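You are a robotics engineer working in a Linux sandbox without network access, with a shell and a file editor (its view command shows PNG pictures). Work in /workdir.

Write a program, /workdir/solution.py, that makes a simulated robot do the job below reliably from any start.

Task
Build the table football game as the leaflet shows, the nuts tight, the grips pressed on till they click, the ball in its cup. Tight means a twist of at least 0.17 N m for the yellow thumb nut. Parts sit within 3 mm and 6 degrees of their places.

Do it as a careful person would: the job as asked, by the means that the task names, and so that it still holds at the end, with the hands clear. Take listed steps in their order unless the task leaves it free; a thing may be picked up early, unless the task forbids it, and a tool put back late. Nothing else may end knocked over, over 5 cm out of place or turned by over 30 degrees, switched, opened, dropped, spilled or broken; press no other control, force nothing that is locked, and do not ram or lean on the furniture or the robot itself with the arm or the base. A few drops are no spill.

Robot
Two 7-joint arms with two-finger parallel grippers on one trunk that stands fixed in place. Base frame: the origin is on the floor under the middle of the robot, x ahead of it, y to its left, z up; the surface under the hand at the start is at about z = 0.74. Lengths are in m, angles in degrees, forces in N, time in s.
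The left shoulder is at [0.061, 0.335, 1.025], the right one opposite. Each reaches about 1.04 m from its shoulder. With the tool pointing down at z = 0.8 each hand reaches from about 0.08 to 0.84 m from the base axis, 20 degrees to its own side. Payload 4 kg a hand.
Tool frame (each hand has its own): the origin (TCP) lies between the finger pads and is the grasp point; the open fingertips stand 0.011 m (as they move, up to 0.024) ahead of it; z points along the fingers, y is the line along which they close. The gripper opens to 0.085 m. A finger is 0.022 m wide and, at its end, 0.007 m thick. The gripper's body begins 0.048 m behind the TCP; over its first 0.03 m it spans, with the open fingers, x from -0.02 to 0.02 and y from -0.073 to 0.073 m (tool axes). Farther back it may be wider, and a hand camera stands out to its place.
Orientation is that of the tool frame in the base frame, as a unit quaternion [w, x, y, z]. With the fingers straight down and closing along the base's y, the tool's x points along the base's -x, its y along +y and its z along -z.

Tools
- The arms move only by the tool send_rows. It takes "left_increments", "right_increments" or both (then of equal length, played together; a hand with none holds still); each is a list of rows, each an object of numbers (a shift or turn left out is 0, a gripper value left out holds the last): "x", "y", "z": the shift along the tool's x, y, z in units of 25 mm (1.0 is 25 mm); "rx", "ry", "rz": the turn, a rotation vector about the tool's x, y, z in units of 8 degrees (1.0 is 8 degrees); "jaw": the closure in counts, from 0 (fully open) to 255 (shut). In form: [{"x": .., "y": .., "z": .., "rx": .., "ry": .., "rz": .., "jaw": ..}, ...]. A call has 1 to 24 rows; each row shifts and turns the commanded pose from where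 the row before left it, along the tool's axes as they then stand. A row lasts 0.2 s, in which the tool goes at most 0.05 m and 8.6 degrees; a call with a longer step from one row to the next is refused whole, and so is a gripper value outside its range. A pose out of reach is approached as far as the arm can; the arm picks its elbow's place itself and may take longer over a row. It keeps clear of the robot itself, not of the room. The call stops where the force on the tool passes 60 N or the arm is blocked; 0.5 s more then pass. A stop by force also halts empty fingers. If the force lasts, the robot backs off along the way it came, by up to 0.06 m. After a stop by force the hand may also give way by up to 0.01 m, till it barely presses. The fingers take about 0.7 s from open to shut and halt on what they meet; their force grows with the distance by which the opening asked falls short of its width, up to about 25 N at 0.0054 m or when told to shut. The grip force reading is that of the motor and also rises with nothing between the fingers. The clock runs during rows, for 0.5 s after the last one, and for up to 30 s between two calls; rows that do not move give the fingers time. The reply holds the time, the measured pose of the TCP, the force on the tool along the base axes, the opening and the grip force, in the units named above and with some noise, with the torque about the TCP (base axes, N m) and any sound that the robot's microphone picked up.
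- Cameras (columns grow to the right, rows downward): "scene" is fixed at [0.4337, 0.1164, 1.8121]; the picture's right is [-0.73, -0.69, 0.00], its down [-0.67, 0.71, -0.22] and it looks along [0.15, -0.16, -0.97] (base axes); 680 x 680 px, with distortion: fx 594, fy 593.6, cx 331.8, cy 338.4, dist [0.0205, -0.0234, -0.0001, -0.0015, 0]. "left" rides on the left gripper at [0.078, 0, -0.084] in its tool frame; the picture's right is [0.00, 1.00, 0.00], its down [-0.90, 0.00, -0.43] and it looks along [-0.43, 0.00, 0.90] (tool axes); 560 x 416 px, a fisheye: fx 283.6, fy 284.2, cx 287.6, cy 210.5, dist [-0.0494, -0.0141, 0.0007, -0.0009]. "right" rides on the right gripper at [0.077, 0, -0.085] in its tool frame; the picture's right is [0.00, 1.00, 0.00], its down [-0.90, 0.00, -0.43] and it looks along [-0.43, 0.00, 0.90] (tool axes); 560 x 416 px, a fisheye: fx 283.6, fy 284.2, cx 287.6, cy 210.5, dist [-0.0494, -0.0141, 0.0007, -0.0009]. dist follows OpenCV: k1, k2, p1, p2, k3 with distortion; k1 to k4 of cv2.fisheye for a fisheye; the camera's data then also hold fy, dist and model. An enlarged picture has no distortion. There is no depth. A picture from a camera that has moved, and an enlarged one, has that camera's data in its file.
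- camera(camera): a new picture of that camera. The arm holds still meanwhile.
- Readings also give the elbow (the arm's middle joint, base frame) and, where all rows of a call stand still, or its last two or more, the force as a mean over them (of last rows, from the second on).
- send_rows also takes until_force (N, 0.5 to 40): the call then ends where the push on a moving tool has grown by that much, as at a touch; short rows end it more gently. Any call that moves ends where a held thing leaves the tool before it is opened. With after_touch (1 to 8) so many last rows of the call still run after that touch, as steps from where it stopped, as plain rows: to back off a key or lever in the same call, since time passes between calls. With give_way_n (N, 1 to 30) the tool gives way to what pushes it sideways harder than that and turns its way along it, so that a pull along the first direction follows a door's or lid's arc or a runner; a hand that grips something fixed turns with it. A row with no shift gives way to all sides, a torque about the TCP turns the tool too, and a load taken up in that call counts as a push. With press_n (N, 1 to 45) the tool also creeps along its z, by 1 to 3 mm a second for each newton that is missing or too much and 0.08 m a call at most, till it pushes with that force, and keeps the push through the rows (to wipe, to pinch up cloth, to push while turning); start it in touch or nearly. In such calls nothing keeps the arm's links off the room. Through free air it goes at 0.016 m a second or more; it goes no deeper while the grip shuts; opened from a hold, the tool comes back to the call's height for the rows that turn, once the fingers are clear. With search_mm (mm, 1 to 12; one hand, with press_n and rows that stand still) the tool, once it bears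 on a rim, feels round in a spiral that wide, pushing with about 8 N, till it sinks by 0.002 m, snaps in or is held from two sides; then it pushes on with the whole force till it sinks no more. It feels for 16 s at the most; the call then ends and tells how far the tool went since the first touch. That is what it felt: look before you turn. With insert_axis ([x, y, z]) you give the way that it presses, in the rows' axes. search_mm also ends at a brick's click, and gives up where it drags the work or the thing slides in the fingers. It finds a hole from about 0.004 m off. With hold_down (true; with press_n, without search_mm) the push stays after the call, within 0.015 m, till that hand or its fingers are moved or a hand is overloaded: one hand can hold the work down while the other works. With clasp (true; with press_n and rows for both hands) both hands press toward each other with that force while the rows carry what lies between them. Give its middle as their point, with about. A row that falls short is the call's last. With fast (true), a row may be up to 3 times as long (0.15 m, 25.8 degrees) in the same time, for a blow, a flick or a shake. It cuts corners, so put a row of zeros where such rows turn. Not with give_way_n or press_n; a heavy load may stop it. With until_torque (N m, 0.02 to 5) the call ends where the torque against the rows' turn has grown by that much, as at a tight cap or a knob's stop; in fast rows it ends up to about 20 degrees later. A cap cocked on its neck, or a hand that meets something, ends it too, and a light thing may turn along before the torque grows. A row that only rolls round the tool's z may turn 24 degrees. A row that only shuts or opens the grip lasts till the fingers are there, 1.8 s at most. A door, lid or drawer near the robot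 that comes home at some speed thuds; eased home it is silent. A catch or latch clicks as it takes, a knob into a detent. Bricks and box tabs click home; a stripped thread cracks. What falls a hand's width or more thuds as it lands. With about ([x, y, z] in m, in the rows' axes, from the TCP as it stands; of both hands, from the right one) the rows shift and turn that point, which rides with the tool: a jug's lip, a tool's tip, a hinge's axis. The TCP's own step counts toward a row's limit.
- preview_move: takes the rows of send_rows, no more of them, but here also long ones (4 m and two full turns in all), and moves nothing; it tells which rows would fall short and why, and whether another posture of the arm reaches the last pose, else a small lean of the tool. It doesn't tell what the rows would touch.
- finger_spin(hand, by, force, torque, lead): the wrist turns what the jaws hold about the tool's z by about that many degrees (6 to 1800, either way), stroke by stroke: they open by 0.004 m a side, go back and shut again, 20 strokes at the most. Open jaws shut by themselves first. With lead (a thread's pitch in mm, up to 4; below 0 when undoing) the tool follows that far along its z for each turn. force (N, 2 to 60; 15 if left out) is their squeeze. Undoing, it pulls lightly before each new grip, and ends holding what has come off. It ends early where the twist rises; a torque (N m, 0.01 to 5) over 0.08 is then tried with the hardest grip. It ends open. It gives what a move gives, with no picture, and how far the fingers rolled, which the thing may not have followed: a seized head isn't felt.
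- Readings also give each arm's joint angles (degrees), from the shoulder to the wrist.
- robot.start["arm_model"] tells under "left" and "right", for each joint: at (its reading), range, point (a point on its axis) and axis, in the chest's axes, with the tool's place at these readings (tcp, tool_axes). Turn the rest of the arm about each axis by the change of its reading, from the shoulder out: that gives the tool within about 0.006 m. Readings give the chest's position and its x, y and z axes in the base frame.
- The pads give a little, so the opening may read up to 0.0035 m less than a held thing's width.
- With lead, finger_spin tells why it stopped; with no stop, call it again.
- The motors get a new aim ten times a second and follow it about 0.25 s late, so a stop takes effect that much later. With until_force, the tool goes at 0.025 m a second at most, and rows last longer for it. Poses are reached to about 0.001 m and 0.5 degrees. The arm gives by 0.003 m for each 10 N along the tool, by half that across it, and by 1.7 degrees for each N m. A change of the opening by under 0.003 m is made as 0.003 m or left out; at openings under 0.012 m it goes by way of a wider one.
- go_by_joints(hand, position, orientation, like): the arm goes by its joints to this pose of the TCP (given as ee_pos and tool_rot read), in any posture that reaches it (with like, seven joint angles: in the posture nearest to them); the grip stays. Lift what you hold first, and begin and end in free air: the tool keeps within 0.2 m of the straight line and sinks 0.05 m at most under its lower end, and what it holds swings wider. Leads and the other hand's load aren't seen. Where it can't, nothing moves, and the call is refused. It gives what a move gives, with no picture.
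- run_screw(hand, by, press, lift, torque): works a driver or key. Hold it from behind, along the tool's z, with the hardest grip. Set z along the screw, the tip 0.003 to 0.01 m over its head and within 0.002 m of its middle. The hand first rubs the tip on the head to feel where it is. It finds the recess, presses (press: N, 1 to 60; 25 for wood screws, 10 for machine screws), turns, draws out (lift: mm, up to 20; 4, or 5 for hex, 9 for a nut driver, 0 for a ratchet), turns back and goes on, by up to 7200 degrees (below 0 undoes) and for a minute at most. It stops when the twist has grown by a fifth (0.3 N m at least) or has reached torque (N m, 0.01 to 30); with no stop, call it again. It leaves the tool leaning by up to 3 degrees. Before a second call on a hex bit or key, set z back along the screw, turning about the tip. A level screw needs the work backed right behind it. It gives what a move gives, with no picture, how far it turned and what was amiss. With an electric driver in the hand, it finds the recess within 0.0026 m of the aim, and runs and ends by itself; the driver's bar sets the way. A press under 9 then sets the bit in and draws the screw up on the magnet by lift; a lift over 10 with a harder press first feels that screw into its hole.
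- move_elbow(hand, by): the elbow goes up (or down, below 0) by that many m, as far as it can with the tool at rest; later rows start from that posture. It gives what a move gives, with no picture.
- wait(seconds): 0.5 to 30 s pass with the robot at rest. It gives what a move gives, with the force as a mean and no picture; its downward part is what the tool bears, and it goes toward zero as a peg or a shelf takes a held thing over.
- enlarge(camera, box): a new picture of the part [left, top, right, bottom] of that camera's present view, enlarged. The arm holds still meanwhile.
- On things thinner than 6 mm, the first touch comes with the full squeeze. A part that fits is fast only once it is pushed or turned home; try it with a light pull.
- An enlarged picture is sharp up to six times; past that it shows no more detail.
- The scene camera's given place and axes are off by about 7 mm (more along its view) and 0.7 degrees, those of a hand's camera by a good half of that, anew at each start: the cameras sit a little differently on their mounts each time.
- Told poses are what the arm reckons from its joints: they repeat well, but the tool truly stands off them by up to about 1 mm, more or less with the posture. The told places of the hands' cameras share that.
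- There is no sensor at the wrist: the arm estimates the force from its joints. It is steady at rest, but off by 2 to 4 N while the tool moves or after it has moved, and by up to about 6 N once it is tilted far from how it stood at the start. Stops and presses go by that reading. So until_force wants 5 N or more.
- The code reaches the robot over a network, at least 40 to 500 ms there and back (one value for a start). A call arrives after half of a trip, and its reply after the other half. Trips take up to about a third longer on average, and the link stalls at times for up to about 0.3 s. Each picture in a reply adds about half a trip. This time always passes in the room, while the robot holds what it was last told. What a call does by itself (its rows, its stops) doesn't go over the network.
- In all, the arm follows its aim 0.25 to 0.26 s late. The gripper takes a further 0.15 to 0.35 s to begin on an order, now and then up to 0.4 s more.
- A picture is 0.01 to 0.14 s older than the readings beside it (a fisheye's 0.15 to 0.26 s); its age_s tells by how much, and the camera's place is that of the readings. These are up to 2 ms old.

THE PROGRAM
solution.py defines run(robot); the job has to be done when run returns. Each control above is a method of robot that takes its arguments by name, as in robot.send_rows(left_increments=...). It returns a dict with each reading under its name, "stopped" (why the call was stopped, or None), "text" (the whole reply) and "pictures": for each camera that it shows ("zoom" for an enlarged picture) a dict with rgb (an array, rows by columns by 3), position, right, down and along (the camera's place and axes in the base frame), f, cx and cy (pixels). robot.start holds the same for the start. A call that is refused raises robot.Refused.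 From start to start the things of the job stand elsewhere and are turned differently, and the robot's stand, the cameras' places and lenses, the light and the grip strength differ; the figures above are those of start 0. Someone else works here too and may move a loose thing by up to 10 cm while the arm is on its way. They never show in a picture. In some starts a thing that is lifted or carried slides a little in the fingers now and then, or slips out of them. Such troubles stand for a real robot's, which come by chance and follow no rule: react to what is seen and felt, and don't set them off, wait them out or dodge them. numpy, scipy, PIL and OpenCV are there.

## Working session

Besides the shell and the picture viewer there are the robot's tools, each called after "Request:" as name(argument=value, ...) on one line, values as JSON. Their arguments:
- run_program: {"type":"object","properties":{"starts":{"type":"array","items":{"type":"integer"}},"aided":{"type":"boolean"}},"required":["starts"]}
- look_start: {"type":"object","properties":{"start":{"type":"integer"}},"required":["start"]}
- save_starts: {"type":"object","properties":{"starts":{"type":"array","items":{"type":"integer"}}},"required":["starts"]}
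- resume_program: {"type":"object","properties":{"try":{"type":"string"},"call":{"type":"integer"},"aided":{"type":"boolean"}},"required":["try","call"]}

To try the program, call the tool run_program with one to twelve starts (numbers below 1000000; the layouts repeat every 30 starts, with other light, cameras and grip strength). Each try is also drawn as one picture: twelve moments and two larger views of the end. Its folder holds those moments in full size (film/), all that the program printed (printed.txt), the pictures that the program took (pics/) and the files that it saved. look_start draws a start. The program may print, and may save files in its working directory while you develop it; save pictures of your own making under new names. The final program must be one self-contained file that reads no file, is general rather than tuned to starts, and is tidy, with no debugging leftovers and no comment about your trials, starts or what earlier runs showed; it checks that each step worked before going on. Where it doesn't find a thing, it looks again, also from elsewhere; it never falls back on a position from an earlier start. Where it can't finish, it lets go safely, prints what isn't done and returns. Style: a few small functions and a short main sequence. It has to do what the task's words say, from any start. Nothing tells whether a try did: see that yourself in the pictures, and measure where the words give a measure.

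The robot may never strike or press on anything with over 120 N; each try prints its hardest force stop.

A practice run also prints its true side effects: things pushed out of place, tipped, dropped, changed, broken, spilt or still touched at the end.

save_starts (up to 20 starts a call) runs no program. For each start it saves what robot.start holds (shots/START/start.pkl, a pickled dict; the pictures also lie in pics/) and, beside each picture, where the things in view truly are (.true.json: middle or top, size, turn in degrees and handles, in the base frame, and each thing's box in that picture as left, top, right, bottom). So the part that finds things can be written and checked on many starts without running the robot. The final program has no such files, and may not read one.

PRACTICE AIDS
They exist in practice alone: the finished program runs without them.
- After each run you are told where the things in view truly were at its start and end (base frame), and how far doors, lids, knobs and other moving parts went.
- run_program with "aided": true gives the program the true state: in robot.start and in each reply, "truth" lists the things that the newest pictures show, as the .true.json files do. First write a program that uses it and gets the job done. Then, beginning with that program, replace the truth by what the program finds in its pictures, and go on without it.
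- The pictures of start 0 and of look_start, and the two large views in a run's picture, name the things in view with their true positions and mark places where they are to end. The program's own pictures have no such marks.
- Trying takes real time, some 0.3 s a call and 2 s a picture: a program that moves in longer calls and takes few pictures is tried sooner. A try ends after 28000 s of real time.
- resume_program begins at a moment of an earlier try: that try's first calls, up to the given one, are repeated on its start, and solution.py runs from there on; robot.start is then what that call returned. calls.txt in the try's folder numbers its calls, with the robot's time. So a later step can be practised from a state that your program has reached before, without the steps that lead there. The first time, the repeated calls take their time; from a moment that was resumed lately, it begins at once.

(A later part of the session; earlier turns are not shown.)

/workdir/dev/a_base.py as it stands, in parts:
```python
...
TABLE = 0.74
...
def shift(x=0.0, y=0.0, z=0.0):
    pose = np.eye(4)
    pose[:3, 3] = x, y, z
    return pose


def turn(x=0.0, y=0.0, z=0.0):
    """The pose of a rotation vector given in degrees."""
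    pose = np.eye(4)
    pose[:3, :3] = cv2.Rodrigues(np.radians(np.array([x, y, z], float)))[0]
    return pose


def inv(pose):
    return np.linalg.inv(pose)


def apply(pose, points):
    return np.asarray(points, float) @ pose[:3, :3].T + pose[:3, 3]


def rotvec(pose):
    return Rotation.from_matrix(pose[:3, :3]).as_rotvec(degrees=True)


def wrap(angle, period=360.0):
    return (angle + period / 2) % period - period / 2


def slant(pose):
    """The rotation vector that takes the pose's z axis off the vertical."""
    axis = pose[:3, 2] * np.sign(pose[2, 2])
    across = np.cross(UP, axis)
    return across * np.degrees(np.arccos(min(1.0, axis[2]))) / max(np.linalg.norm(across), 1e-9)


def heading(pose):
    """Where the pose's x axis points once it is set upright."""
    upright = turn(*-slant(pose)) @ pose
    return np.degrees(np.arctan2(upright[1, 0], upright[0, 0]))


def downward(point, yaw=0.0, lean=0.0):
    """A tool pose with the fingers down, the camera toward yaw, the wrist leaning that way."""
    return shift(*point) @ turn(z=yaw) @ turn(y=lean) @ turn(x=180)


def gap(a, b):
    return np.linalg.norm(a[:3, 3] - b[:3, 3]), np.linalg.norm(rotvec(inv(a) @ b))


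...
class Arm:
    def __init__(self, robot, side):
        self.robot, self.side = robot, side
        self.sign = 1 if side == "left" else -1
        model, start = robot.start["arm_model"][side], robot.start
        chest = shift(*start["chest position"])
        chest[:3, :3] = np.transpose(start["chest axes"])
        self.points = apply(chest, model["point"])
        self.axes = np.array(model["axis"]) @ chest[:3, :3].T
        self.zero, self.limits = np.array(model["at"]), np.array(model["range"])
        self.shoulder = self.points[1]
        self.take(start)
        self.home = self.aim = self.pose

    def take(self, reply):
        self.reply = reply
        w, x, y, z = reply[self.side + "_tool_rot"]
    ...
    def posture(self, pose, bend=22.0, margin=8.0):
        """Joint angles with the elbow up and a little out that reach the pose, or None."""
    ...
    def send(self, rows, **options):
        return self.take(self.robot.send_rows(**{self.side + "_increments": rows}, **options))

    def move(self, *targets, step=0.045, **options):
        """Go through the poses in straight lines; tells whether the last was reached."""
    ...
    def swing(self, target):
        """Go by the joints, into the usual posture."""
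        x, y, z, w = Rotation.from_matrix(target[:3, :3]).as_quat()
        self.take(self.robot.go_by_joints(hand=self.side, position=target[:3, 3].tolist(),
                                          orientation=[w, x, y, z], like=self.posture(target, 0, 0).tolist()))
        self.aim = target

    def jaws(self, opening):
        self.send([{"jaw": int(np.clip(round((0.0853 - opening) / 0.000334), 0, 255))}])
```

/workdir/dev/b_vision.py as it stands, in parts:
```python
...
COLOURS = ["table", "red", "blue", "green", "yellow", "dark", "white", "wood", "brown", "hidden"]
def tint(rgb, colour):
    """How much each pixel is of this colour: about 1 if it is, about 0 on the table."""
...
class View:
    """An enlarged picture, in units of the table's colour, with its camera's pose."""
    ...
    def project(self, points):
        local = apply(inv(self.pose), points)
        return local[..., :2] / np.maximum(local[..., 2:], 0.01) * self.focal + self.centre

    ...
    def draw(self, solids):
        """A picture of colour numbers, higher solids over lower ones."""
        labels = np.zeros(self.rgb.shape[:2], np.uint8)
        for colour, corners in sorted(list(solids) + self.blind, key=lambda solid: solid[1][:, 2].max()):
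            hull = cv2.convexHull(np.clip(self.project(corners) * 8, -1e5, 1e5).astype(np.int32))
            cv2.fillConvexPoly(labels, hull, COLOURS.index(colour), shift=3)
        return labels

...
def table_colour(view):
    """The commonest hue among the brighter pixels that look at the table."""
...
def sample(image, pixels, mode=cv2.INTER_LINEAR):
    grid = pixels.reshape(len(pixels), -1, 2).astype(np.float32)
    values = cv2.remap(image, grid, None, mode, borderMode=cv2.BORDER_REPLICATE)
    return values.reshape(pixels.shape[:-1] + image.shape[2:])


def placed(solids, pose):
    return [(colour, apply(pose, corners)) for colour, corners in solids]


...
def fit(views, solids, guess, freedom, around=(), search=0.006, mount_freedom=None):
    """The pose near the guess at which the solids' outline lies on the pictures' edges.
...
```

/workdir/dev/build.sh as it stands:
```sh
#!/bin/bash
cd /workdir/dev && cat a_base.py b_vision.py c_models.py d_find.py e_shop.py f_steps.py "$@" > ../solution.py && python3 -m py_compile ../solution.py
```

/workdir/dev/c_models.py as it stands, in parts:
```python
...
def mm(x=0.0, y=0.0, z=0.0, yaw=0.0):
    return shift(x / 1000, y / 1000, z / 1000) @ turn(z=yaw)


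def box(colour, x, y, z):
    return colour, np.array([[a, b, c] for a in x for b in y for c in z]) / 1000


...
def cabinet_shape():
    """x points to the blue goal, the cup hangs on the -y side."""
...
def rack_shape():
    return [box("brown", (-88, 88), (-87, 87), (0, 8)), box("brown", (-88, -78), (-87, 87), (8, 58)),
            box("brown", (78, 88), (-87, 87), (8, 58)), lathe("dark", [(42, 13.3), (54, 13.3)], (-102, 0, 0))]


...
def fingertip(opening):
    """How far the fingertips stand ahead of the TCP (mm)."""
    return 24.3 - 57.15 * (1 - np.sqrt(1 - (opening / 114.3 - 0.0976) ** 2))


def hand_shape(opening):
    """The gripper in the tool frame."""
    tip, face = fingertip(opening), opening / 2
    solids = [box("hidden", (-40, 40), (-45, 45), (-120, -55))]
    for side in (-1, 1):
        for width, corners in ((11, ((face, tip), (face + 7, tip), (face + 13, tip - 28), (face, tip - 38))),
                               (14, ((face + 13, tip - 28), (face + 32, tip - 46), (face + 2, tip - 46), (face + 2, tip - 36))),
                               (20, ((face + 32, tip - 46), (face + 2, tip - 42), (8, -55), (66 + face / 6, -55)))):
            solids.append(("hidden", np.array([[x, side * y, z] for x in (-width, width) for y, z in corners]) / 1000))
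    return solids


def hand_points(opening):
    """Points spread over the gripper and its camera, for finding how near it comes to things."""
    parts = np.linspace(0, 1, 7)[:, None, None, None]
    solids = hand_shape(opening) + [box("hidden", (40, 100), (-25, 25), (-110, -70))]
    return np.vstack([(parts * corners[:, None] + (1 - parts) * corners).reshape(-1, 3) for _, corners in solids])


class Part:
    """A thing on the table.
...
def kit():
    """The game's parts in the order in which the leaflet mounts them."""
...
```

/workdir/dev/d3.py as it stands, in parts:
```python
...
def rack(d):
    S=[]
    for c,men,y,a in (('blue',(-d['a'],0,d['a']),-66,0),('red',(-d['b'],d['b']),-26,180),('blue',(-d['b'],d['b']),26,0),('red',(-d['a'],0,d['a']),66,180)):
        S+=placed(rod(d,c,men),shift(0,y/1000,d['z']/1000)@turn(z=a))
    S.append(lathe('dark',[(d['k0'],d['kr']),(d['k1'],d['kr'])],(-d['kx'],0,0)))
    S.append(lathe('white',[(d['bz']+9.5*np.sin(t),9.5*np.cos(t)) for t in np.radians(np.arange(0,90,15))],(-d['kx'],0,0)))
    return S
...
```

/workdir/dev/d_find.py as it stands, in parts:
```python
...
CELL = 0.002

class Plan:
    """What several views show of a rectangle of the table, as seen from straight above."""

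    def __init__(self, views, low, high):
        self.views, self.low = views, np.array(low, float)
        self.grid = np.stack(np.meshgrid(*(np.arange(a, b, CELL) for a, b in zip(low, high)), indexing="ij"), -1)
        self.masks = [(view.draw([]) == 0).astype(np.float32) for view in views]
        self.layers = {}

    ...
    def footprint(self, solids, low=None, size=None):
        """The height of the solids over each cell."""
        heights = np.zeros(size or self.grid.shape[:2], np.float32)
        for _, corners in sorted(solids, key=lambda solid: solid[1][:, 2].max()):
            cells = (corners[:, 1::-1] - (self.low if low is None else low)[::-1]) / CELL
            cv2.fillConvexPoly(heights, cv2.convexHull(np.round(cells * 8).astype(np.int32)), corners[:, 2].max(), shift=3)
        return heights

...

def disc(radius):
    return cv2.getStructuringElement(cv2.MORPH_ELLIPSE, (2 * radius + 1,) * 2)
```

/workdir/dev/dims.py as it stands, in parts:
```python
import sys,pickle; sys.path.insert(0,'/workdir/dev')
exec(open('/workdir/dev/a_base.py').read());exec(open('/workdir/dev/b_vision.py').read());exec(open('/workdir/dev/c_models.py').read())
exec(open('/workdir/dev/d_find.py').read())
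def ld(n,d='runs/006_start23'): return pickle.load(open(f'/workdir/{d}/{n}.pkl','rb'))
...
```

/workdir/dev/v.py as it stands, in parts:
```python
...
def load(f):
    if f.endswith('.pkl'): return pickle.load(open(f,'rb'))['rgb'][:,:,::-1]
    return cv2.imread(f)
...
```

View /workdir/dev/v.png

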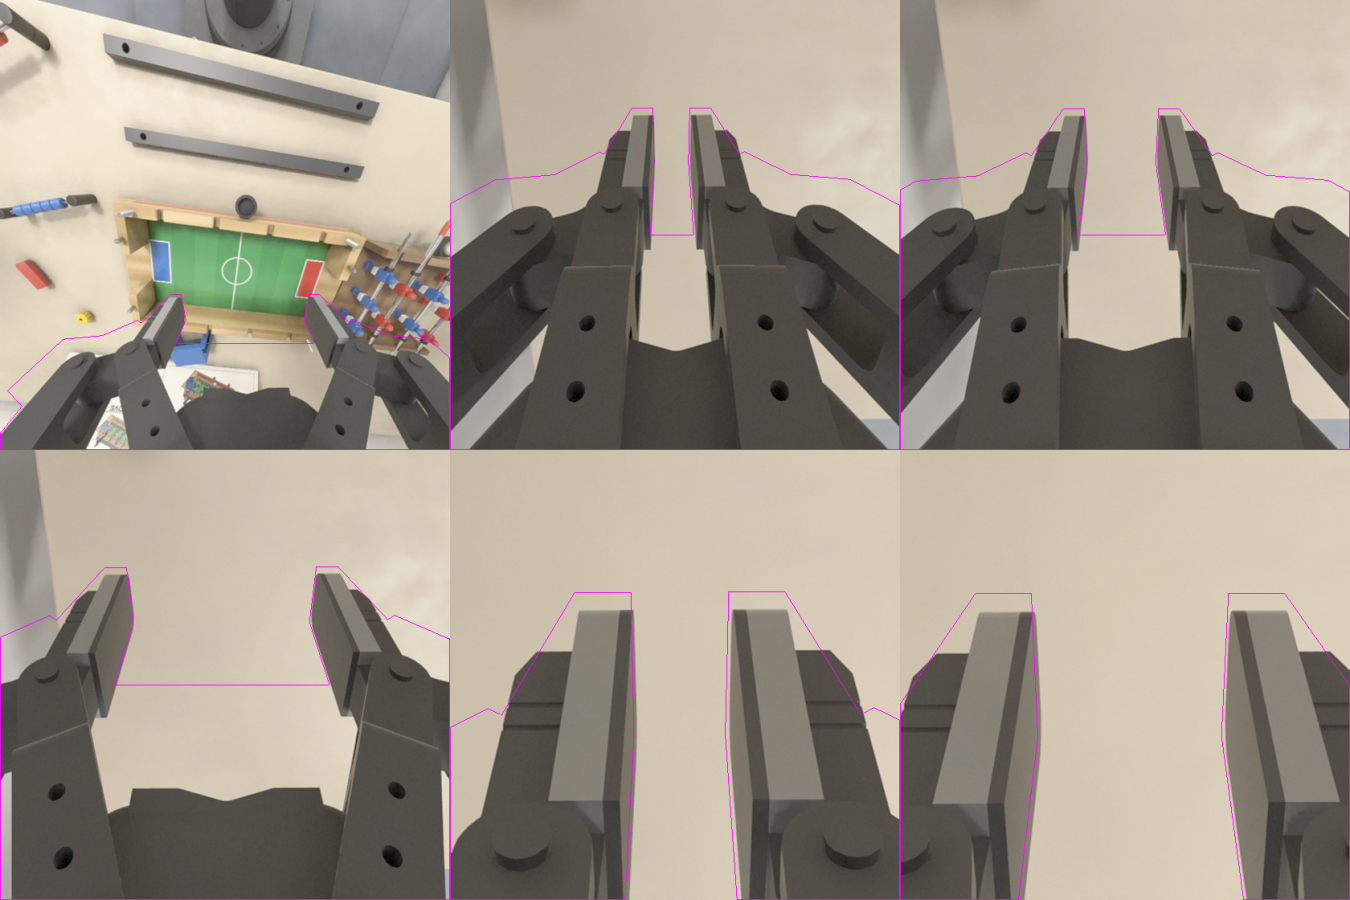

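```bash
cd /workdir && python3 - <<'E'
p='/workdir/dev/c_models.py';s=open(p).read()
s=s.replace('''solids = [box("hidden", (-40, 40), (-45, 45), (-120, -55))]''','''solids = [box("hidden", (-20, 20), (-45, 45), (-78, -48))]''')
s=s.replace('''((face, tip), (face + 7, tip), (face + 13, tip - 28), (face, tip - 38))''','''((face, tip), (face + 7, tip), (face + 13, tip - 14), (face + 13, tip - 38), (face, tip - 38))''')
s=s.replace('''[box("hidden", (40, 100), (-25, 25), (-110, -70))]''','''[box("hidden", (40, 100), (-25, 25), (-110, -70)), box("hidden", (-45, 45), (-45, 45), (-78,))]''')
open(p,'w').write(s)
p='/workdir/dev/d_find.py';s=open(p).read()
a=s.index('class Plan');b=s.index('def disc')
s=s[:a]+'''def footprint(solids, low, size):
    """The height of the solids over each cell of a grid."""
    heights = np.zeros(size, np.float32)
    for _, corners in sorted(solids, key=lambda solid: solid[1][:, 2].max()):
        cells = np.round((corners[:, :2] - low)[:, ::-1] / CELL * 8).astype(np.int32)
        cv2.fillConvexPoly(heights, cv2.convexHull(cells), corners[:, 2].max(), shift=3)
    return heights


def stamp(solids, yaw):
    """The cells that the solids cover when turned, round their origin."""
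    half = int(max(np.linalg.norm(corners[:, :2], axis=1).max() for _, corners in solids) / CELL) + 5
    return (footprint(placed(solids, shift(z=1) @ turn(z=yaw)), -half * CELL, (2 * half + 1,) * 2) > 0).astype(np.uint8)


def grown(grid, by):
    return cv2.dilate(grid, cv2.getStructuringElement(cv2.MORPH_ELLIPSE, (2 * round(by / CELL) + 1,) * 2))


class Plan:
    """What several views show of a rectangle of the table, as seen from straight above."""

    def __init__(self, views, low, high):
        self.views, self.low = views, np.array(low, float)
        self.grid = np.stack(np.meshgrid(*(np.arange(a, b, CELL) for a, b in zip(low, high)), indexing="ij"), -1)
        self.size = self.grid.shape[:2]
        self.masks = [cv2.erode((view.draw([]) == 0).astype(np.float32), None, iterations=3) for view in views]
        self.layers = {}

    def layer(self, colour, height):
        """How much each cell is of this colour at this height; steep views count most."""
        if (colour, height) not in self.layers:
            points = np.dstack([self.grid, np.full(self.size, height)])
            total, weights = 0.0, 1e-9
            for view, mask in zip(self.views, self.masks):
                pixels, rays = view.project(points), view.pose[:3, 3] - points
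                seen = sample(mask, pixels) * ((pixels > 0) & (pixels < len(mask) - 1)).all(-1)
                weight = seen * (rays[..., 2] / np.linalg.norm(rays, axis=2)) ** 10
                total, weights = total + weight * tint(sample(view.rgb, pixels), colour), weights + weight
            self.layers[colour, height] = (total / weights).astype(np.float32)
        return self.layers[colour, height]

    def matches(self, part, allowed, count):
        """The likeliest resting poses of a part, by how well its colours fit from above."""
        colours = {colour for colour, _ in part.shape} & {"red", "blue", "green", "yellow", "dark"} or {"white"}
        yaws = np.arange(0, part.period, np.clip(300 / len(stamp(part.shape, 0)), 2, 15))
        scores = np.zeros((len(yaws),) + self.size, np.float32)
        for colour in colours:
            solids = [solid for solid in part.shape if solid[0] == colour]
            level = np.median([0.8 * corners[:, 2].max() + 0.2 * corners[:, 2].min() for _, corners in solids])
            layer = self.layer(colour, round(TABLE + part.rest + level, 3))
            for score, yaw in zip(scores, yaws):
                inside = stamp(solids, yaw)
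                ring = grown(inside, 0.006) - inside
                score += cv2.filter2D(layer, -1, inside / inside.sum() - ring / ring.sum()) / len(colours)
        best, poses = scores.max(0) * allowed, []
        while len(poses) < count and best.max() > 0.15:
            cell = np.unravel_index(best.argmax(), self.size)
            poses.append(shift(*self.grid[cell], TABLE + part.rest) @ turn(z=yaws[scores[:, cell[0], cell[1]].argmax()]))
            hull = [("hidden", np.vstack([corners for _, corners in placed(part.shape, poses[-1])]))]
            best[grown(footprint(hull, self.low, self.size), 0.008) > 0] = 0
        return poses


def likeness(views, solids, around):
    """How well the views agree with the solids: their colour inside the outline, another just outside."""
    inside, outside = [[0.0]], [[0.0]]
    for view in views:
        labels = view.draw(list(solids) + list(around))
        own = np.where(view.draw(solids) == labels, labels, 0) * (view.draw(around) != labels)
        rim = cv2.dilate(own, None, iterations=4) * (labels == 0)
        for number in set(np.unique(own)) - {0, COLOURS.index("hidden"), COLOURS.index("brown")}:
            inside.append(tint(view.rgb[own == number], COLOURS[number]))
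            outside.append(tint(view.rgb[rim == number], COLOURS[number]))
    return np.concatenate(inside).mean() - np.concatenate(outside).mean()
'''
open(p,'w').write(s)
E
cat > dev/e_shop.py <<'E'


# ---------------------------------------------------------------- the work table

WIDE, CLOSE = [90, 0, 470, 380], [160, 70, 416, 326]
LOW, HIGH = np.array([0.28, -0.76]), np.array([1.06, 0.88])
SIZE = tuple(np.ceil((HIGH - LOW) / CELL).astype(int))
TRAVEL = TABLE + 0.19
FLAT = [6, 6, 0.01, 0.01, 0.01, 8]


class Trouble(Exception):
    pass


class Shop:
    """The arms, the parts and what is known of where they are."""

    def __init__(self, robot):
        self.robot = robot
        self.arms = {side: Arm(robot, side) for side in ("left", "right")}
        self.parts = kit()
        self.cabinet = Part("cabinet", cabinet_shape())
        self.rack = Part("rack", rack_shape())
        self.top = np.ones(SIZE, np.uint8)
        self.backdrop = np.zeros(SIZE, np.float32)

    def solids(self, *but):
        return [solid for part in [self.cabinet, self.rack] + self.parts if part not in but for solid in part.solids()]

    def heights(self, *but):
        return np.maximum(footprint(self.solids(*but), LOW, SIZE), self.backdrop)

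    def use(self, side):
        """The arm on that side, with the other one out of its way."""
        for arm in self.arms.values():
            if arm.side != side:
                park(arm)
        return self.arms[side]


def park(arm):
    rest = downward([0.38, 0.55 * arm.sign, 1.02])
    if gap(arm.pose, rest)[0] > 0.02:
        travel(arm, rest)


def travel(arm, target, level=TRAVEL):
    """Go to a pose over the top of everything."""
    over = [shift(z=max(0, level - pose[2, 3])) @ pose for pose in (arm.aim, target)]
    if arm.load is None and abs(arm.joints[2] + 20) > 25 and arm.posture(over[1], 0, 0) is not None:
        arm.move(over[0])
        arm.swing(over[1])
        over = []
    if not arm.move(*over, target):
        raise Trouble(arm.reply["stopped"] or f"the {arm.side} hand fell short")


def look(arm, box=WIDE):
    picture = arm.robot.enlarge(camera=arm.side, box=box)["pictures"]["zoom"]
    return View(picture, arm.balance, arm.mount, placed(hand_shape(1000 * arm.opening), arm.pose))


def cells(points):
    return tuple(np.clip(np.round((np.asarray(points)[..., :2] - LOW) / CELL).astype(int), 0, np.array(SIZE) - 1).T)


def settle(shop, part, views, guesses, search=0.008):
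    """Fit the part at each guess, either way round; gives the best one's likeness and pose."""
    around, results = shop.solids(part), [(0.0, None)]
    for guess in guesses:
        for yaw in (0, 180) if part.kind == "goal" else (0,):
            pose, share, _ = fit(views, part.shape, guess @ turn(z=yaw), FLAT, around, search)
            results.append((share * likeness(views, placed(part.shape, pose), around), pose))
    return max(results, key=lambda result: result[0])


def locate(shop, part, plan):
    """Find the part where the plan shows it and nothing else is known to be."""
    allowed = shop.top[cells(plan.grid)].T * (plan.grid[..., 0] < 0.96)
    if part.kind not in ("rod", "ball"):
        allowed = allowed * (grown(footprint(shop.solids(part), plan.low, plan.size), 0.004) == 0)
    quality, pose = settle(shop, part, plan.views, plan.matches(part, allowed, 3))
    log("locate", part.name, quality, pose)
    if quality > 0.15:
        part.pose = pose
    return quality > 0.15


def scan(arm):
    """Views of this arm's half of the table."""
    views, middle = [], 0.1 if arm.side == "left" else 0.0
    for x, y, lean in ((0.5, 0.42, 0), (0.7, 0.42, -20), (0.7, 0.15, -20), (0.5, 0.12, 0)):
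        travel(arm, downward([x, y * arm.sign + middle * (y > 0.3) * (x < 0.6), 1.0], 0, lean))
        views.append(look(arm))
    return views


def calibrate(shop, arm, views, spot):
    """Find how the camera sits on its mount, from views of the cabinet with the hand turned."""
    views = list(views)
    for aside, yaw in ((0, 120), (0, 30), (0, -60), (0.12, -120)):
        travel(arm, downward(np.add(spot, [0, aside * arm.sign, 0]), yaw * arm.sign))
        views.append(look(arm))
    for search in (0.012, 0.004):
        pose, share, change = fit(views, shop.cabinet.shape, shop.cabinet.pose, [10, 10, 0.1, 0.05, 0.05, 3],
                                  shop.solids(shop.cabinet), search, [5, 5, 5, 0.5, 0.5, 0.5])
        if share < 0.4:
            raise Trouble("the cabinet isn't clearly seen")
        shop.cabinet.pose, arm.mount = pose, arm.mount @ change
    log("calibrate", arm.side, share, pose, arm.mount)


def map_table(shop, plan):
    """The table top, and heights to keep over for what stands at its back."""
    bare = cv2.morphologyEx((plan.layer("table", TABLE) > 0.6).astype(np.uint8), cv2.MORPH_OPEN, np.ones((7, 7)))
    outline = max(cv2.findContours(bare, cv2.RETR_EXTERNAL, cv2.CHAIN_APPROX_SIMPLE)[0], key=cv2.contourArea)
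    shop.top = cv2.fillConvexPoly(np.zeros_like(bare), np.round(cv2.boxPoints(cv2.minAreaRect(outline))).astype(np.int32), 1)
    return bare


def survey(shop):
    views = []
    for side in ("right", "left"):
        arm = shop.use(side)
        own = scan(arm)
        arm.balance = table_colour(own[1])
        for view in own:
            view.rgb /= arm.balance / arm.balance.mean()
        if shop.cabinet.pose is None and not locate(shop, shop.cabinet, Plan(own, (0.4, -0.3), (0.96, 0.4))):
            raise Trouble("the cabinet isn't found")
        calibrate(shop, arm, own, [0.6, 0.03, 0.95])
        views += own
    plan = Plan(views, LOW, HIGH)
    bare = map_table(shop, plan)
    rods = [part for part in shop.parts if part.kind == "rod"]
    berths = [mm(0, y, 55.5, yaw) for y, yaw in ((-26, 180), (-66, 0), (66, 180), (26, 0))]
    men = [solid for rod, berth in zip(rods, berths) for solid in placed(rod.shape, berth) if solid[0] != "dark"]
    full = Part("rack", men)
    if not locate(shop, full, plan):
        raise Trouble("the rack isn't found")
    shop.rack.pose = full.pose
    for part, berth in zip(rods + shop.parts[-1:], berths + [mm(-102, 0, 55.5)]):
        part.pose = full.pose @ berth
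    for kind in ("bar", "goal", "rail", "grip", "nut"):
        for part in shop.parts:
            if part.kind == kind:
                locate(shop, part, plan)
    strange = (1 - bare) * shop.top * (plan.grid[..., 0] > 0.82) * (grown(shop.heights(), 0.02) == 0)
    strange = cv2.morphologyEx(strange, cv2.MORPH_OPEN, np.ones((15, 15)))
    shop.backdrop = strange * (TABLE + 0.02 + 1.5 * CELL * cv2.distanceTransform(strange, cv2.DIST_L2, 3))
    return plan


# ---------------------------------------------------------------- choosing grasps and places

class Grasp:
    """The tool's pose in a part's frame, and the part's width there (mm)."""

    def __init__(self, part, pinch, yaw, lean, roll=0):
        point, way, self.width, depth = pinch
        self.opening = min(85, self.width + 14)
        self.tool = mm(*point, way + yaw) @ turn(x=roll) @ turn(y=lean) @ turn(x=180) @ mm(z=depth - fingertip(self.width))
        corners = apply(self.tool, np.array([[x, 0, fingertip(self.width) - 4.5] for x in (-6.5, 6.5)]) / 1000)
        self.tool[2, 3] += max(0, 0.0062 - part.rest - corners[:, 2].min())
        self.effort = (abs(lean) + abs(roll)) / 30


def grasps(part, leans=(0,)):
    yaws = range(0, 360, 30 if part.period == 30 else 180)
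    tilts = [(lean, 0) for lean in leans]
    tilts += [(0, roll * side) for roll in leans if roll for side in (-1, 1)] if part.kind == "bar" else []
    return [Grasp(part, pinch, yaw, lean, roll) for pinch in part.pinches for yaw in yaws for lean, roll in tilts]


class Room:
    """Rates poses of an arm by reach and by the room left round the fingers."""

    def __init__(self, shop, arm, *but):
        heights = shop.heights(*but)
        self.arm, self.layers = arm, [(grown(heights, by), cost) for by, cost in ((0.002, np.inf), (0.006, 2), (0.012, 0.5))]

    def cost(self, pose, opening):
        joints = self.arm.posture(pose)
        if joints is None or self.arm.posture(pose @ shift(z=-0.1), 10, 4) is None:
            return np.inf
        points = apply(pose, hand_points(opening))
        tight = [cost for layer, cost in self.layers if (layer[cells(points)] > points[:, 2]).any()]
        return max(tight, default=0) + (joints[6] / 150) ** 4


def spots(shop, part, arm, keep_out):
    """Poses on the bare table within reach, the roomiest and nearest first."""
    free = shop.top * (shop.heights(part) == 0) * (1 - keep_out)
    room = np.minimum(cv2.distanceTransform(free.astype(np.uint8), cv2.DIST_L2, 3) * CELL, 0.04)
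    grid = np.moveaxis(np.indices(SIZE), 0, -1) * CELL + LOW
    near = (np.linalg.norm(grid - arm.shoulder[:2], axis=2) < 0.66) * (grid[..., 1] * arm.sign > -0.05)
    distance, found = np.linalg.norm(grid - part.pose[:2, 3], axis=2), []
    for turned in np.arange(-180, 180, 45) if part.period > 30 else [0]:
        yaw = heading(part.pose) + turned
        around = cv2.erode(room, stamp(part.shape, yaw))
        score = np.where(near & (around > 0.012), around - 0.04 * distance - 2e-5 * abs(turned), -np.inf)
        cell = np.unravel_index(score.argmax(), SIZE)
        if np.isfinite(score[cell]):
            found.append((score[cell], shift(*grid[cell], TABLE + part.rest) @ turn(z=yaw)))
    return [pose for _, pose in sorted(found, key=lambda spot: -spot[0])]


# ---------------------------------------------------------------- picking and putting

def check(arm, done, what):
    if not done:
        raise Trouble(f"{what} ({arm.reply['stopped'] or 'fell short'})")


def inspect(shop, arm, part):
    """Look at the part from where the hand is, and tell how far it is from where it was thought to be."""
    before, views = part.pose, [look(arm, CLOSE)]
    quality, pose = settle(shop, part, views, [part.pose], 0.005)
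    log("inspect", part.name, quality, pose, gap(before, pose) if pose is not None else None)
    if quality < 0.2:
        part.pose = None
        raise Trouble(f"the {part.name} isn't where it was")
    part.pose = pose


def pick(shop, arm, part, grasp):
    arm.jaws(grasp.opening)
    travel(arm, part.pose @ grasp.tool @ shift(z=-0.09))
    inspect(shop, arm, part)
    tool = part.pose @ grasp.tool
    check(arm, arm.move(tool @ shift(z=-0.05)) and arm.move(tool, until_force=8), f"no way down to the {part.name}")
    arm.trim(tool)
    arm.jaws(0)
    log("grasp", part.name, arm.opening, grasp.width)
    if not -4.5 < 1000 * arm.opening - grasp.width < 2:
        raise Trouble(f"the fingers missed the {part.name}")
    held = inv(arm.pose) @ part.pose
    centred = inv(grasp.tool)
    arm.load, arm.held, part.pose = part, shift(held[0, 3] - centred[0, 3], 0, held[2, 3] - centred[2, 3]) @ centred, None


def release(arm, opening):
    part, arm.load = arm.load, None
    part.pose = arm.pose @ arm.held
    arm.jaws(opening)
    arm.move(arm.aim @ shift(z=-0.06))


def set_down(shop, arm, pose, opening):
    part, tool = arm.load, pose @ inv(arm.held)
    travel(arm, shift(z=0.06) @ tool)
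    arm.move(shift(z=-0.004) @ tool, until_force=6)
    release(arm, opening)
    part.pose = pose


def relocate(shop, part, keep_out, suits=lambda pose: True):
    """Move a part to a free spot where it is easy to take."""
    arm = shop.use(part.side)
    room = Room(shop, arm, part)
    options = [(room.cost(part.pose @ grasp.tool, grasp.opening) + grasp.effort, grasp) for grasp in grasps(part, (0, -15, -30, -45))]
    options = sorted((option for option in options if option[0] < np.inf), key=lambda option: option[0])
    for spot in filter(suits, spots(shop, part, arm, keep_out)):
        cost, grasp = min(((cost + room.cost(spot @ grasp.tool, grasp.opening), grasp) for cost, grasp in options[:12]),
                          key=lambda option: option[0], default=(np.inf, None))
        if cost < np.inf:
            pick(shop, arm, part, grasp)
            return set_down(shop, arm, spot, grasp.opening)
    raise Trouble(f"the {part.name} can't be moved")
E
python3 - <<'E'
p='/workdir/dev/a_base.py';s=open(p).read()
s=s.replace('''        self.home = self.aim = self.pose
''','''        self.home = self.aim = self.pose
        self.balance, self.mount = np.ones(3), np.eye(4)
        self.load, self.held = None, None
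''')
s=s.replace('''    def jaws(self, opening):
        self.send([{"jaw": int(np.clip(round((0.0853 - opening) / 0.000334), 0, 255))}])''','''    def trim(self, target):
        """Take out what is left between the tool and a pose that it has nearly reached."""
        for _ in range(2):
            distance, angle = gap(self.pose, target)
            if distance > 0.0003 or angle > 0.1:
                self.move(target @ inv(self.pose) @ self.aim)

    def jaws(self, opening):
        """Open or shut to so many mm."""
        self.send([{"jaw": int(np.clip(round((85.3 - opening) / 0.334), 0, 255))}])''')
open(p,'w').write(s)
E
cat > dev/f_steps.py <<'E'
E
cat > dev/dbg.py <<'E'


import pickle, time, os
_LOG = open('log.txt', 'w')
_T = {'robot': None, 'n': 0, 't': 0}
def _fmt(v):
    if isinstance(v, np.ndarray) and v.shape == (4, 4):
        s = np.linalg.norm(slant(v))
        return '[%.1f %.1f %.1f y%.1f%s]' % (*(v[:3, 3] * 1000), heading(v), ' s%.1f' % s if s > 0.05 else '')
    if isinstance(v, (float, np.floating)): return '%.4g' % v
    if isinstance(v, np.ndarray): return str(np.round(v, 4))
    if isinstance(v, tuple): return '(' + ','.join(map(_fmt, v)) + ')'
    return str(v)
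def log(*a):
    print('#%d t%.0f' % (_T['n'], _T['t']), *map(_fmt, a), file=_LOG, flush=True)
def show(a, tag=''):
    r = a.reply
    extra = [l[:400] for l in r['text'].split('\n') if not l.startswith(('left_', 'right_', 'time_s', 'chest', 'left joints', 'right joints', 'stopped'))]
    log(tag, a.side[0], a.pose, 'off', ((a.pose[:3, 3] - a.aim[:3, 3]) * 1000).round(1), 'F', a.force, 'T', r[a.side + '_torque'], 'o', a.opening, r[a.side + '_grasp_force'], 'J', a.joints.round().astype(int), r['stopped'] and r['stopped'][:200], *extra)
class Spy:
    def __init__(self, robot, first=0):
        self.r = robot; self.start = robot.start; self.Refused = robot.Refused; _T['n'] = first
    def __getattr__(self, name):
        f = getattr(self.r, name)
        def call(**k):
            _T['n'] += 1
            r = f(**k)
            _T['t'] = r.get('time_s', _T['t'])
            if 'truth' in r: _T['truth'] = r['truth']
            t = r.get('text', '')
            for l in t.split('\n'):
                if l.lower().startswith(('sound', 'heard', 'microphone')): log('SOUND', l[:150])
            return r
        return call
_look = look
def look(arm, box=WIDE):
    v = _look(arm, box)
    os.makedirs('v', exist_ok=True)
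    q = View.__new__(View); q.__dict__ = dict(v.__dict__); q.rgb = (np.clip(v.rgb / 1.6, 0, 1) * 255).astype('u1')
    pickle.dump(dict(q.__dict__, tool=arm.pose, side=arm.side), open('v/%d.pkl' % _T['n'], 'wb'))
    return v
def save(shop, name):
    d = dict(n=_T['n'], top=shop.top, backdrop=shop.backdrop, extra={k: v for k, v in shop.__dict__.items() if k not in ('robot', 'arms', 'parts', 'cabinet', 'rack', 'top', 'backdrop')},
             parts=[(p.pose, p.seat, {k: v for k, v in p.__dict__.items() if k in ('aimed',)}) for p in [shop.cabinet, shop.rack] + shop.parts],
             arms={s: {k: v for k, v in a.__dict__.items() if k not in ('robot', 'reply', 'load')} for s, a in shop.arms.items()})
    pickle.dump(d, open('state_%s.pkl' % name, 'wb')); log('STATE', name)
def restore(robot, path):
    d = pickle.load(open('/workdir/runs/' + path, 'rb'))
    r0 = pickle.load(open('/workdir/shots/0/start.pkl', 'rb'))
    spy = Spy(robot, d['n']); spy.start = dict(r0, **{k: v for k, v in robot.start.items()})
    shop = Shop(spy)
    shop.top, shop.backdrop = d['top'], d['backdrop']; shop.__dict__.update(d['extra'])
    for p, (pose, seat, more) in zip([shop.cabinet, shop.rack] + shop.parts, d['parts']): p.pose, p.seat = pose, seat; p.__dict__.update(more)
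    for s, a in shop.arms.items(): a.__dict__.update(d['arms'][s])
    return shop
E
cat > dev/x1.py <<'E'
def run(robot):
    shop=Shop(Spy(robot))
    plan=survey(shop)
    save(shop,'survey')
    im=np.dstack([shop.top*60,np.clip((shop.heights()-TABLE)*3000,0,255),plan.layer('dark',0.75)*255]).astype('u1');cv2.imwrite('map.png',im[::-1,::-1])
    keep=(footprint([box('dark',(380,780),(-280,300),(0,10))],LOW,SIZE)>0).astype('u1')
    for p in shop.parts:
        if p.kind not in ('rod','ball') and (keep*footprint(p.solids(),LOW,SIZE)).any():
            relocate(shop,p,keep);log('moved',p.name,p.pose)
    save(shop,'cleared')
E
dev/build.sh dbg.py x1.py
```

```text
(no output)
```

Request:
run_program(starts=[0])

```text
start 0: the program crashed; ended at 139 s after 56 calls; force stops 0; side effects: none; picture: runs/009_start0/film.png
truly, at the start (base frame, m): football cabinet middle [0.683, -0.043, 0.784], turned -88.0 degrees; red defence rod middle [0.663, 0.234, 0.783], turned -90.0 degrees; blue attack rod middle [0.686, 0.194, 0.783], turned 90.0 degrees; red attack rod middle [0.663, 0.326, 0.783], turned -90.0 degrees; blue defence rod middle [0.686, 0.286, 0.783], turned 90.0 degrees; red goal middle [0.89, -0.215, 0.766], turned 156.0 degrees; red score bar middle [0.501, -0.505, 0.757], turned -135.0 degrees; top rail middle [0.464, -0.017, 0.746], turned 95.0 degrees; blue goal middle [0.548, -0.305, 0.766], turned 161.0 degrees; blue score bar middle [0.464, -0.246, 0.757], turned -31.0 degrees; top rail middle [0.533, -0.057, 0.746], turned -92.0 degrees; small ball middle [0.573, 0.26, 0.795], turned -90.0 degrees; red rod grip middle [0.788, -0.298, 0.749], turned -80.0 degrees; blue rod grip middle [0.712, -0.348, 0.749], turned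 60.0 degrees; red rod grip middle [0.622, -0.45, 0.749], turned -70.0 degrees; blue rod grip middle [0.529, -0.41, 0.749], turned 81.0 degrees
truly, at the end (base frame, m): football cabinet middle [0.683, -0.043, 0.784], turned -88.0 degrees; red defence rod middle [0.663, 0.234, 0.783], turned -90.0 degrees; blue attack rod middle [0.686, 0.194, 0.783], turned 90.0 degrees; red attack rod middle [0.663, 0.326, 0.783], turned -90.0 degrees; blue defence rod middle [0.686, 0.286, 0.783], turned 90.0 degrees; red goal middle [0.89, -0.215, 0.766], turned 156.0 degrees; red score bar middle [0.501, -0.505, 0.757], turned -135.0 degrees; top rail middle [0.464, -0.017, 0.746], turned 95.0 degrees; blue goal middle [0.486, -0.318, 0.766], turned 165.0 degrees; blue score bar middle [0.464, -0.246, 0.757], turned -31.0 degrees; top rail middle [0.533, -0.057, 0.746], turned -92.0 degrees; small ball middle [0.573, 0.26, 0.795], turned -90.0 degrees; red rod grip middle [0.788, -0.298, 0.749], turned -80.0 degrees; blue rod grip middle [0.712, -0.348, 0.749], turned 60.0 degrees; red rod grip middle [0.622, -0.45, 0.749], turned -70.0 degrees; blue rod grip middle [0.529, -0.41, 0.749], turned 81.0 degrees
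Traceback (most recent call last):
  File "solution.py", line 905, in run
    relocate(shop,p,keep);log('moved',p.name,p.pose)
    ~~~~~~~~^^^^^^^^^^^^^
  File "solution.py", line 839, in relocate
    pick(shop, arm, part, grasp)
    ~~~~^^^^^^^^^^^^^^^^^^^^^^^^
  File "solution.py", line 808, in pick
    raise Trouble(f"the fingers missed the {part.name}")
<run_path>.Trouble: the fingers missed the blue goal
```

```bash
cd /workdir && cat runs/009_start0/log.txt; tail -8 runs/009_start0/calls.txt | cut -c1-250
```

```text
#12 t27 locate cabinet 0.2824 [696.6 -44.1 740.0 y-87.8]
#22 t53 calibrate right 0.9267 [698.8 -41.0 740.0 y-87.9] [2.1 2.0 -9.9 y-0.0 s0.2]
#45 t95 calibrate left 0.8927 [698.4 -42.0 739.9 y-87.9 s0.1] [-0.4 6.4 5.4 y-0.2 s0.2]
#45 t95 locate rack 0.5019 [675.1 260.3 740.0 y-0.0]
#45 t95 locate red score bar 0.5161 [501.6 -504.5 740.0 y135.3]
#45 t95 locate blue score bar 0.4818 [464.1 -245.0 740.0 y58.8]
#45 t95 locate red goal 0.7204 [891.0 -214.5 740.0 y156.2]
#45 t95 locate blue goal 0.7091 [548.4 -304.9 740.0 y161.0]
#45 t95 locate top rail 0.4644 [465.2 -16.5 740.0 y95.1]
#45 t95 locate top rail 0.3459 [533.7 -56.5 740.0 y88.5]
#45 t95 locate red grip 0.8085 [788.5 -297.5 749.2 y-169.7]
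#45 t95 locate red grip 0.7353 [623.1 -450.0 749.3 y-159.4]
#45 t95 locate blue grip 0.8251 [711.8 -347.1 749.3 y150.2]
#45 t95 locate blue grip 0.8049 [528.9 -409.1 749.3 y171.3]
#45 t95 locate thumb nut 0.7813 [751.8 -452.0 740.0 y25.7]
#45 t95 locate thumb nut 0.7557 [698.6 -535.8 740.0 y26.1]
#45 t95 locate thumb nut 0.7434 [853.0 -391.8 740.0 y26.2]
#45 t95 locate thumb nut 0.7349 [613.8 -327.2 740.0 y25.7]
#45 t95 STATE survey
#51 t130 inspect blue goal 0.5549 [548.0 -305.2 740.0 y160.5] (0.0004764,0.4423)
#56 t139 grasp blue goal 0 74
49 126.4 s send_rows
50 129.6 s send_rows
51 129.9 s enlarge
52 131.5 s send_rows
53 134.3 s send_rows
54 135.7 s send_rows
55 137.2 s send_rows
56 138.9 s send_rows
```

```bash
cd /workdir && python3 - <<'E'
p='/workdir/dev/e_shop.py';s=open(p).read()
s=s.replace('''    for kind in ("bar", "goal", "rail", "grip", "nut"):
        for part in shop.parts:
            if part.kind == kind:
                locate(shop, part, plan)
''','''    find_loose(shop, plan)
''')
s=s.replace('''def survey(shop):''','''def find_loose(shop, plan):
    loose = [part for part in shop.parts if part.seat is None and (part.pose is None or part.rest < 0.05)]
    for part in loose:
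        part.pose = None
    for part in sorted(loose, key=lambda part: ["rod", "ball", "bar", "goal", "rail", "grip", "nut"].index(part.kind)):
        locate(shop, part, plan)


def search(shop):
    find_loose(shop, Plan(scan(shop.use("left")) + scan(shop.use("right")), LOW, HIGH))


def survey(shop):''')
s=s.replace('''def release(arm, opening):''','''def inspect_hold(arm, view):
    """See how the load sits between the fingers."""
    shape = placed(arm.load.shape, arm.held)
    pose, share, _ = fit([view], shape, arm.pose, [4, 0.3, 0.5, 0.1, 2, 0.1], search=0.004)
    quality = share * likeness([view], placed(shape, pose), [])
    change = inv(arm.pose) @ pose
    log("hold", arm.load.name, quality, share, change[:3, 3] * 1000, rotvec(change))
    return change


def release(arm, opening):''')
s=s.replace('''    travel(arm, shift(z=0.06) @ tool)
''','''    travel(arm, shift(z=0.06) @ tool)
    inspect_hold(arm, look(arm, CLOSE))
''')
s+='''

def let_go(shop):
    """Leave both hands empty and clear."""
    for arm in shop.arms.values():
        arm.load = None
        arm.jaws(1000 * arm.opening + 14)
        arm.move(shift(z=max(0, TRAVEL - arm.aim[2, 3])) @ arm.aim)
        arm.jaws(85)


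def persist(shop, job, *arguments):
    """Do a job, looking anew for everything after each mishap."""
    for _ in range(4):
        try:
            return job(shop, *arguments)
        except Trouble as trouble:
            log("TROUBLE", trouble)
            let_go(shop)
            search(shop)
    raise Trouble("it went wrong again and again")
'''
open(p,'w').write(s)
E
cat > dev/f_steps.py <<'E'


# ---------------------------------------------------------------- making room

def work_place(shop):
    """Where both hands reach all of the cabinet from straight above."""
    edge = LOW[0] + CELL * shop.top[:, cells([0.5, -0.07])[1]].argmax()
    yaw = heading(shop.cabinet.pose)
    return shift(max(0.53, edge + 0.1), -0.07, TABLE) @ turn(z=yaw + wrap(90 - yaw, 180))


def drag_path(start, end):
    """Poses of the cabinet on its way; it turns only once it has left its neighbours."""
    spin = wrap(heading(end) - heading(start))
    return [shift(*start[:3, 3] * (1 - part) + end[:3, 3] * part) @ turn(z=heading(start) + spin * max(0, part - 0.15) / 0.85)
            for part in np.linspace(0, 1, 14)]


def reserved(shop):
    """The cells that the cabinet, its rods and the fingers round it will need."""
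    end = work_place(shop)
    solids = [solid for pose in drag_path(shop.cabinet.pose, end) for solid in placed(shop.cabinet.shape, pose)]
    solids += placed([box("hidden", (-125, 125), (-200, 200), (0, 1)), box("hidden", (-190, 190), (-110, 110), (0, 1))], end)
    return grown((footprint(solids, LOW, SIZE) > 0).astype(np.uint8), 0.016)


def clear_way(shop):
    keep_out = reserved(shop)
    for part in sorted(shop.parts, key=lambda part: -max(corners[:, 2].max() for _, corners in part.shape)):
        if part.rest < 0.05 and part.seat is None and (keep_out * footprint(part.solids(), LOW, SIZE)).any():
            relocate(shop, part, keep_out)


def sight_cabinet(shop, views, search=0.003):
    pose, share, _ = fit(views, shop.cabinet.shape, shop.cabinet.pose, [5, 5, 0.3, 0.02, 0.02, 2], shop.solids(shop.cabinet), search)
    log("cabinet", share, pose, (inv(shop.cabinet.pose) @ pose)[:3, 3] * 1000)
    if share < 0.3:
        raise Trouble("the cabinet isn't where it was")
    shop.cabinet.pose = pose


def drag(shop):
    """Pull the cabinet to the work place by the wall that leads the way."""
    cabinet = shop.cabinet
    path = drag_path(cabinet.pose, work_place(shop))
    way = path[-1][:3, 3] - path[0][:3, 3]
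    pinches = [((x, y, 52), 0, 12, 14) for x in (-65, 65) for y in (-86, 86)]
    pinches += [((x, y, 52), 90, 12, 14) for x in (-146, 146) for y in (-52, 52)]
    options = []
    for arm in shop.arms.values():
        room = Room(shop, arm, cabinet)
        for grasp in (Grasp(cabinet, pinch, yaw, 0) for pinch in pinches for yaw in (0, 180)):
            levers = [(pose @ grasp.tool)[:2, 3] - pose[:2, 3] for pose in path]
            astray = np.mean([np.linalg.norm(lever / np.linalg.norm(lever) - way[:2] / np.linalg.norm(way)) for lever in levers])
            options.append((sum(room.cost(pose @ grasp.tool, 30) for pose in path[::6]) / 3 + 3 * astray, arm, grasp))
    cost, arm, grasp = min(options, key=lambda option: option[0])
    log("drag", cost, arm.side, grasp.tool, path[0], path[-1])
    if cost == np.inf:
        raise Trouble("the cabinet is out of reach")
    shop.use(arm.side).jaws(28)
    travel(arm, cabinet.pose @ grasp.tool @ shift(z=-0.09))
    sight_cabinet(shop, [look(arm)])
    check(arm, arm.move(cabinet.pose @ grasp.tool, until_force=8), "no way down to the cabinet's wall")
    arm.jaws(0)
    show(arm, "pinched")
    for k in range(0, 14, 3):
        arm.move(*[pose @ grasp.tool for pose in path[k:k + 3]], step=0.008, until_force=40)
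        show(arm, "drag")
    cabinet.pose = path[-1]
    arm.jaws(28)
    arm.move(arm.aim @ shift(z=-0.06))
    travel(arm, downward([0.52, -0.07, 0.97]))
    cabinet.pose = None
    if not locate(shop, cabinet, Plan([look(arm)], (0.3, -0.4), (0.9, 0.4))):
        raise Trouble("the cabinet isn't found")
E
cat > dev/x1.py <<'E'
def run(robot):
    shop=Shop(Spy(robot))
    plan=survey(shop)
    save(shop,'survey')
    im=np.dstack([shop.top*60+reserved(shop)*90,np.clip((shop.heights()-TABLE)*3000,0,255),plan.layer('dark',0.75)*255]).astype('u1');cv2.imwrite('map.png',im[::-1,::-1])
    persist(shop,clear_way)
    save(shop,'cleared')
    drag(shop)
    for s in ('left','right'):
        calibrate(shop,shop.use(s),[],shop.cabinet.pose[:3,3]+[0,0,0.17])
    save(shop,'dragged')
E
dev/build.sh dbg.py x1.py
```

```text
(no output)
```

Request:
run_program(starts=[0,18])

```text
start 0: the program ran to its end; ended at 326 s after 141 calls; force stops 0; side effects: none; picture: runs/010_start0/film.png
truly, at the start (base frame, m): football cabinet middle [0.683, -0.043, 0.784], turned -88.0 degrees; red defence rod middle [0.663, 0.234, 0.783], turned -90.0 degrees; blue attack rod middle [0.686, 0.194, 0.783], turned 90.0 degrees; red attack rod middle [0.663, 0.326, 0.783], turned -90.0 degrees; blue defence rod middle [0.686, 0.286, 0.783], turned 90.0 degrees; red goal middle [0.89, -0.215, 0.766], turned 156.0 degrees; red score bar middle [0.501, -0.505, 0.757], turned -135.0 degrees; top rail middle [0.464, -0.017, 0.746], turned 95.0 degrees; blue goal middle [0.548, -0.305, 0.766], turned 161.0 degrees; blue score bar middle [0.464, -0.246, 0.757], turned -31.0 degrees; top rail middle [0.533, -0.057, 0.746], turned -92.0 degrees; small ball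 middle [0.573, 0.26, 0.795], turned -90.0 degrees; red rod grip middle [0.788, -0.298, 0.749], turned -80.0 degrees; blue rod grip middle [0.712, -0.348, 0.749], turned 60.0 degrees; red rod grip middle [0.622, -0.45, 0.749], turned -70.0 degrees; blue rod grip middle [0.529, -0.41, 0.749], turned 81.0 degrees
truly, at the end (base frame, m): football cabinet middle [0.518, -0.072, 0.784], turned -90.0 degrees; red defence rod middle [0.663, 0.234, 0.783], turned -90.0 degrees; blue attack rod middle [0.686, 0.194, 0.783], turned 90.0 degrees; red attack rod middle [0.663, 0.326, 0.783], turned -90.0 degrees; blue defence rod middle [0.686, 0.286, 0.783], turned 90.0 degrees; red goal middle [0.89, -0.215, 0.766], turned 156.0 degrees; red score bar middle [0.501, -0.505, 0.757], turned -135.0 degrees; top rail middle [0.475, 0.329, 0.746], turned 95.0 degrees; blue goal middle [0.489, -0.344, 0.766], turned 117.0 degrees; blue score bar middle [0.597, -0.555, 0.757], turned -31.0 degrees; top rail middle [0.673, 0.401, 0.746], turned 178.0 degrees; small ball middle [0.573, 0.26, 0.795], turned -90.0 degrees; red rod grip middle [0.788, -0.298, 0.749], turned -80.0 degrees; blue rod grip middle [0.712, -0.348, 0.749], turned 60.0 degrees; red rod grip middle [0.622, -0.45, 0.749], turned -70.0 degrees; blue rod grip middle [0.529, -0.41, 0.749], turned 81.0 degrees

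start 18: the program ran to its end; ended at 293 s after 137 calls; force stops 0; side effects: none; picture: runs/010_start18/film.png
truly, at the start (base frame, m): football cabinet middle [0.706, 0.074, 0.784], turned -180.0 degrees; red defence rod middle [0.664, 0.334, 0.783], turned -90.0 degrees; blue attack rod middle [0.686, 0.294, 0.783], turned 90.0 degrees; red attack rod middle [0.664, 0.426, 0.783], turned -90.0 degrees; blue defence rod middle [0.686, 0.386, 0.783], turned 90.0 degrees; red goal middle [0.837, -0.235, 0.766], turned 1.0 degrees; red score bar middle [0.61, -0.185, 0.757], turned -31.0 degrees; top rail middle [0.486, 0.051, 0.746], turned -84.0 degrees; blue goal middle [0.671, -0.473, 0.766], turned 138.0 degrees; blue score bar middle [0.49, -0.186, 0.757], turned 7.0 degrees; top rail middle [0.437, 0.034, 0.746], turned 90.0 degrees; small ball middle [0.573, 0.36, 0.795], turned -90.0 degrees; red rod grip middle [0.725, -0.272, 0.749], turned -85.0 degrees; blue rod grip middle [0.638, -0.329, 0.749], turned 127.0 degrees; red rod grip middle [0.566, -0.318, 0.749], turned -66.0 degrees; blue rod grip middle [0.464, -0.302, 0.749], turned 93.0 degrees
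truly, at the end (base frame, m): football cabinet middle [0.518, -0.072, 0.784], turned -92.0 degrees; red defence rod middle [0.664, 0.334, 0.783], turned -90.0 degrees; blue attack rod middle [0.686, 0.294, 0.783], turned 90.0 degrees; red attack rod middle [0.664, 0.426, 0.783], turned -90.0 degrees; blue defence rod middle [0.686, 0.386, 0.783], turned 90.0 degrees; red goal middle [0.837, -0.235, 0.766], turned 1.0 degrees; red score bar middle [0.552, -0.42, 0.757], turned -31.0 degrees; top rail middle [0.668, 0.504, 0.746], turned -174.0 degrees; blue goal middle [0.671, -0.473, 0.766], turned 138.0 degrees; blue score bar middle [0.467, -0.429, 0.757], turned 7.0 degrees; top rail middle [0.463, 0.397, 0.746], turned 90.0 degrees; small ball middle [0.573, 0.36, 0.795], turned -90.0 degrees; red rod grip middle [0.725, -0.272, 0.749], turned -85.0 degrees; blue rod grip middle [0.638, -0.329, 0.749], turned 127.0 degrees; red rod grip middle [0.566, -0.318, 0.749], turned -66.0 degrees; blue rod grip middle [0.464, -0.302, 0.749], turned 93.0 degrees
```

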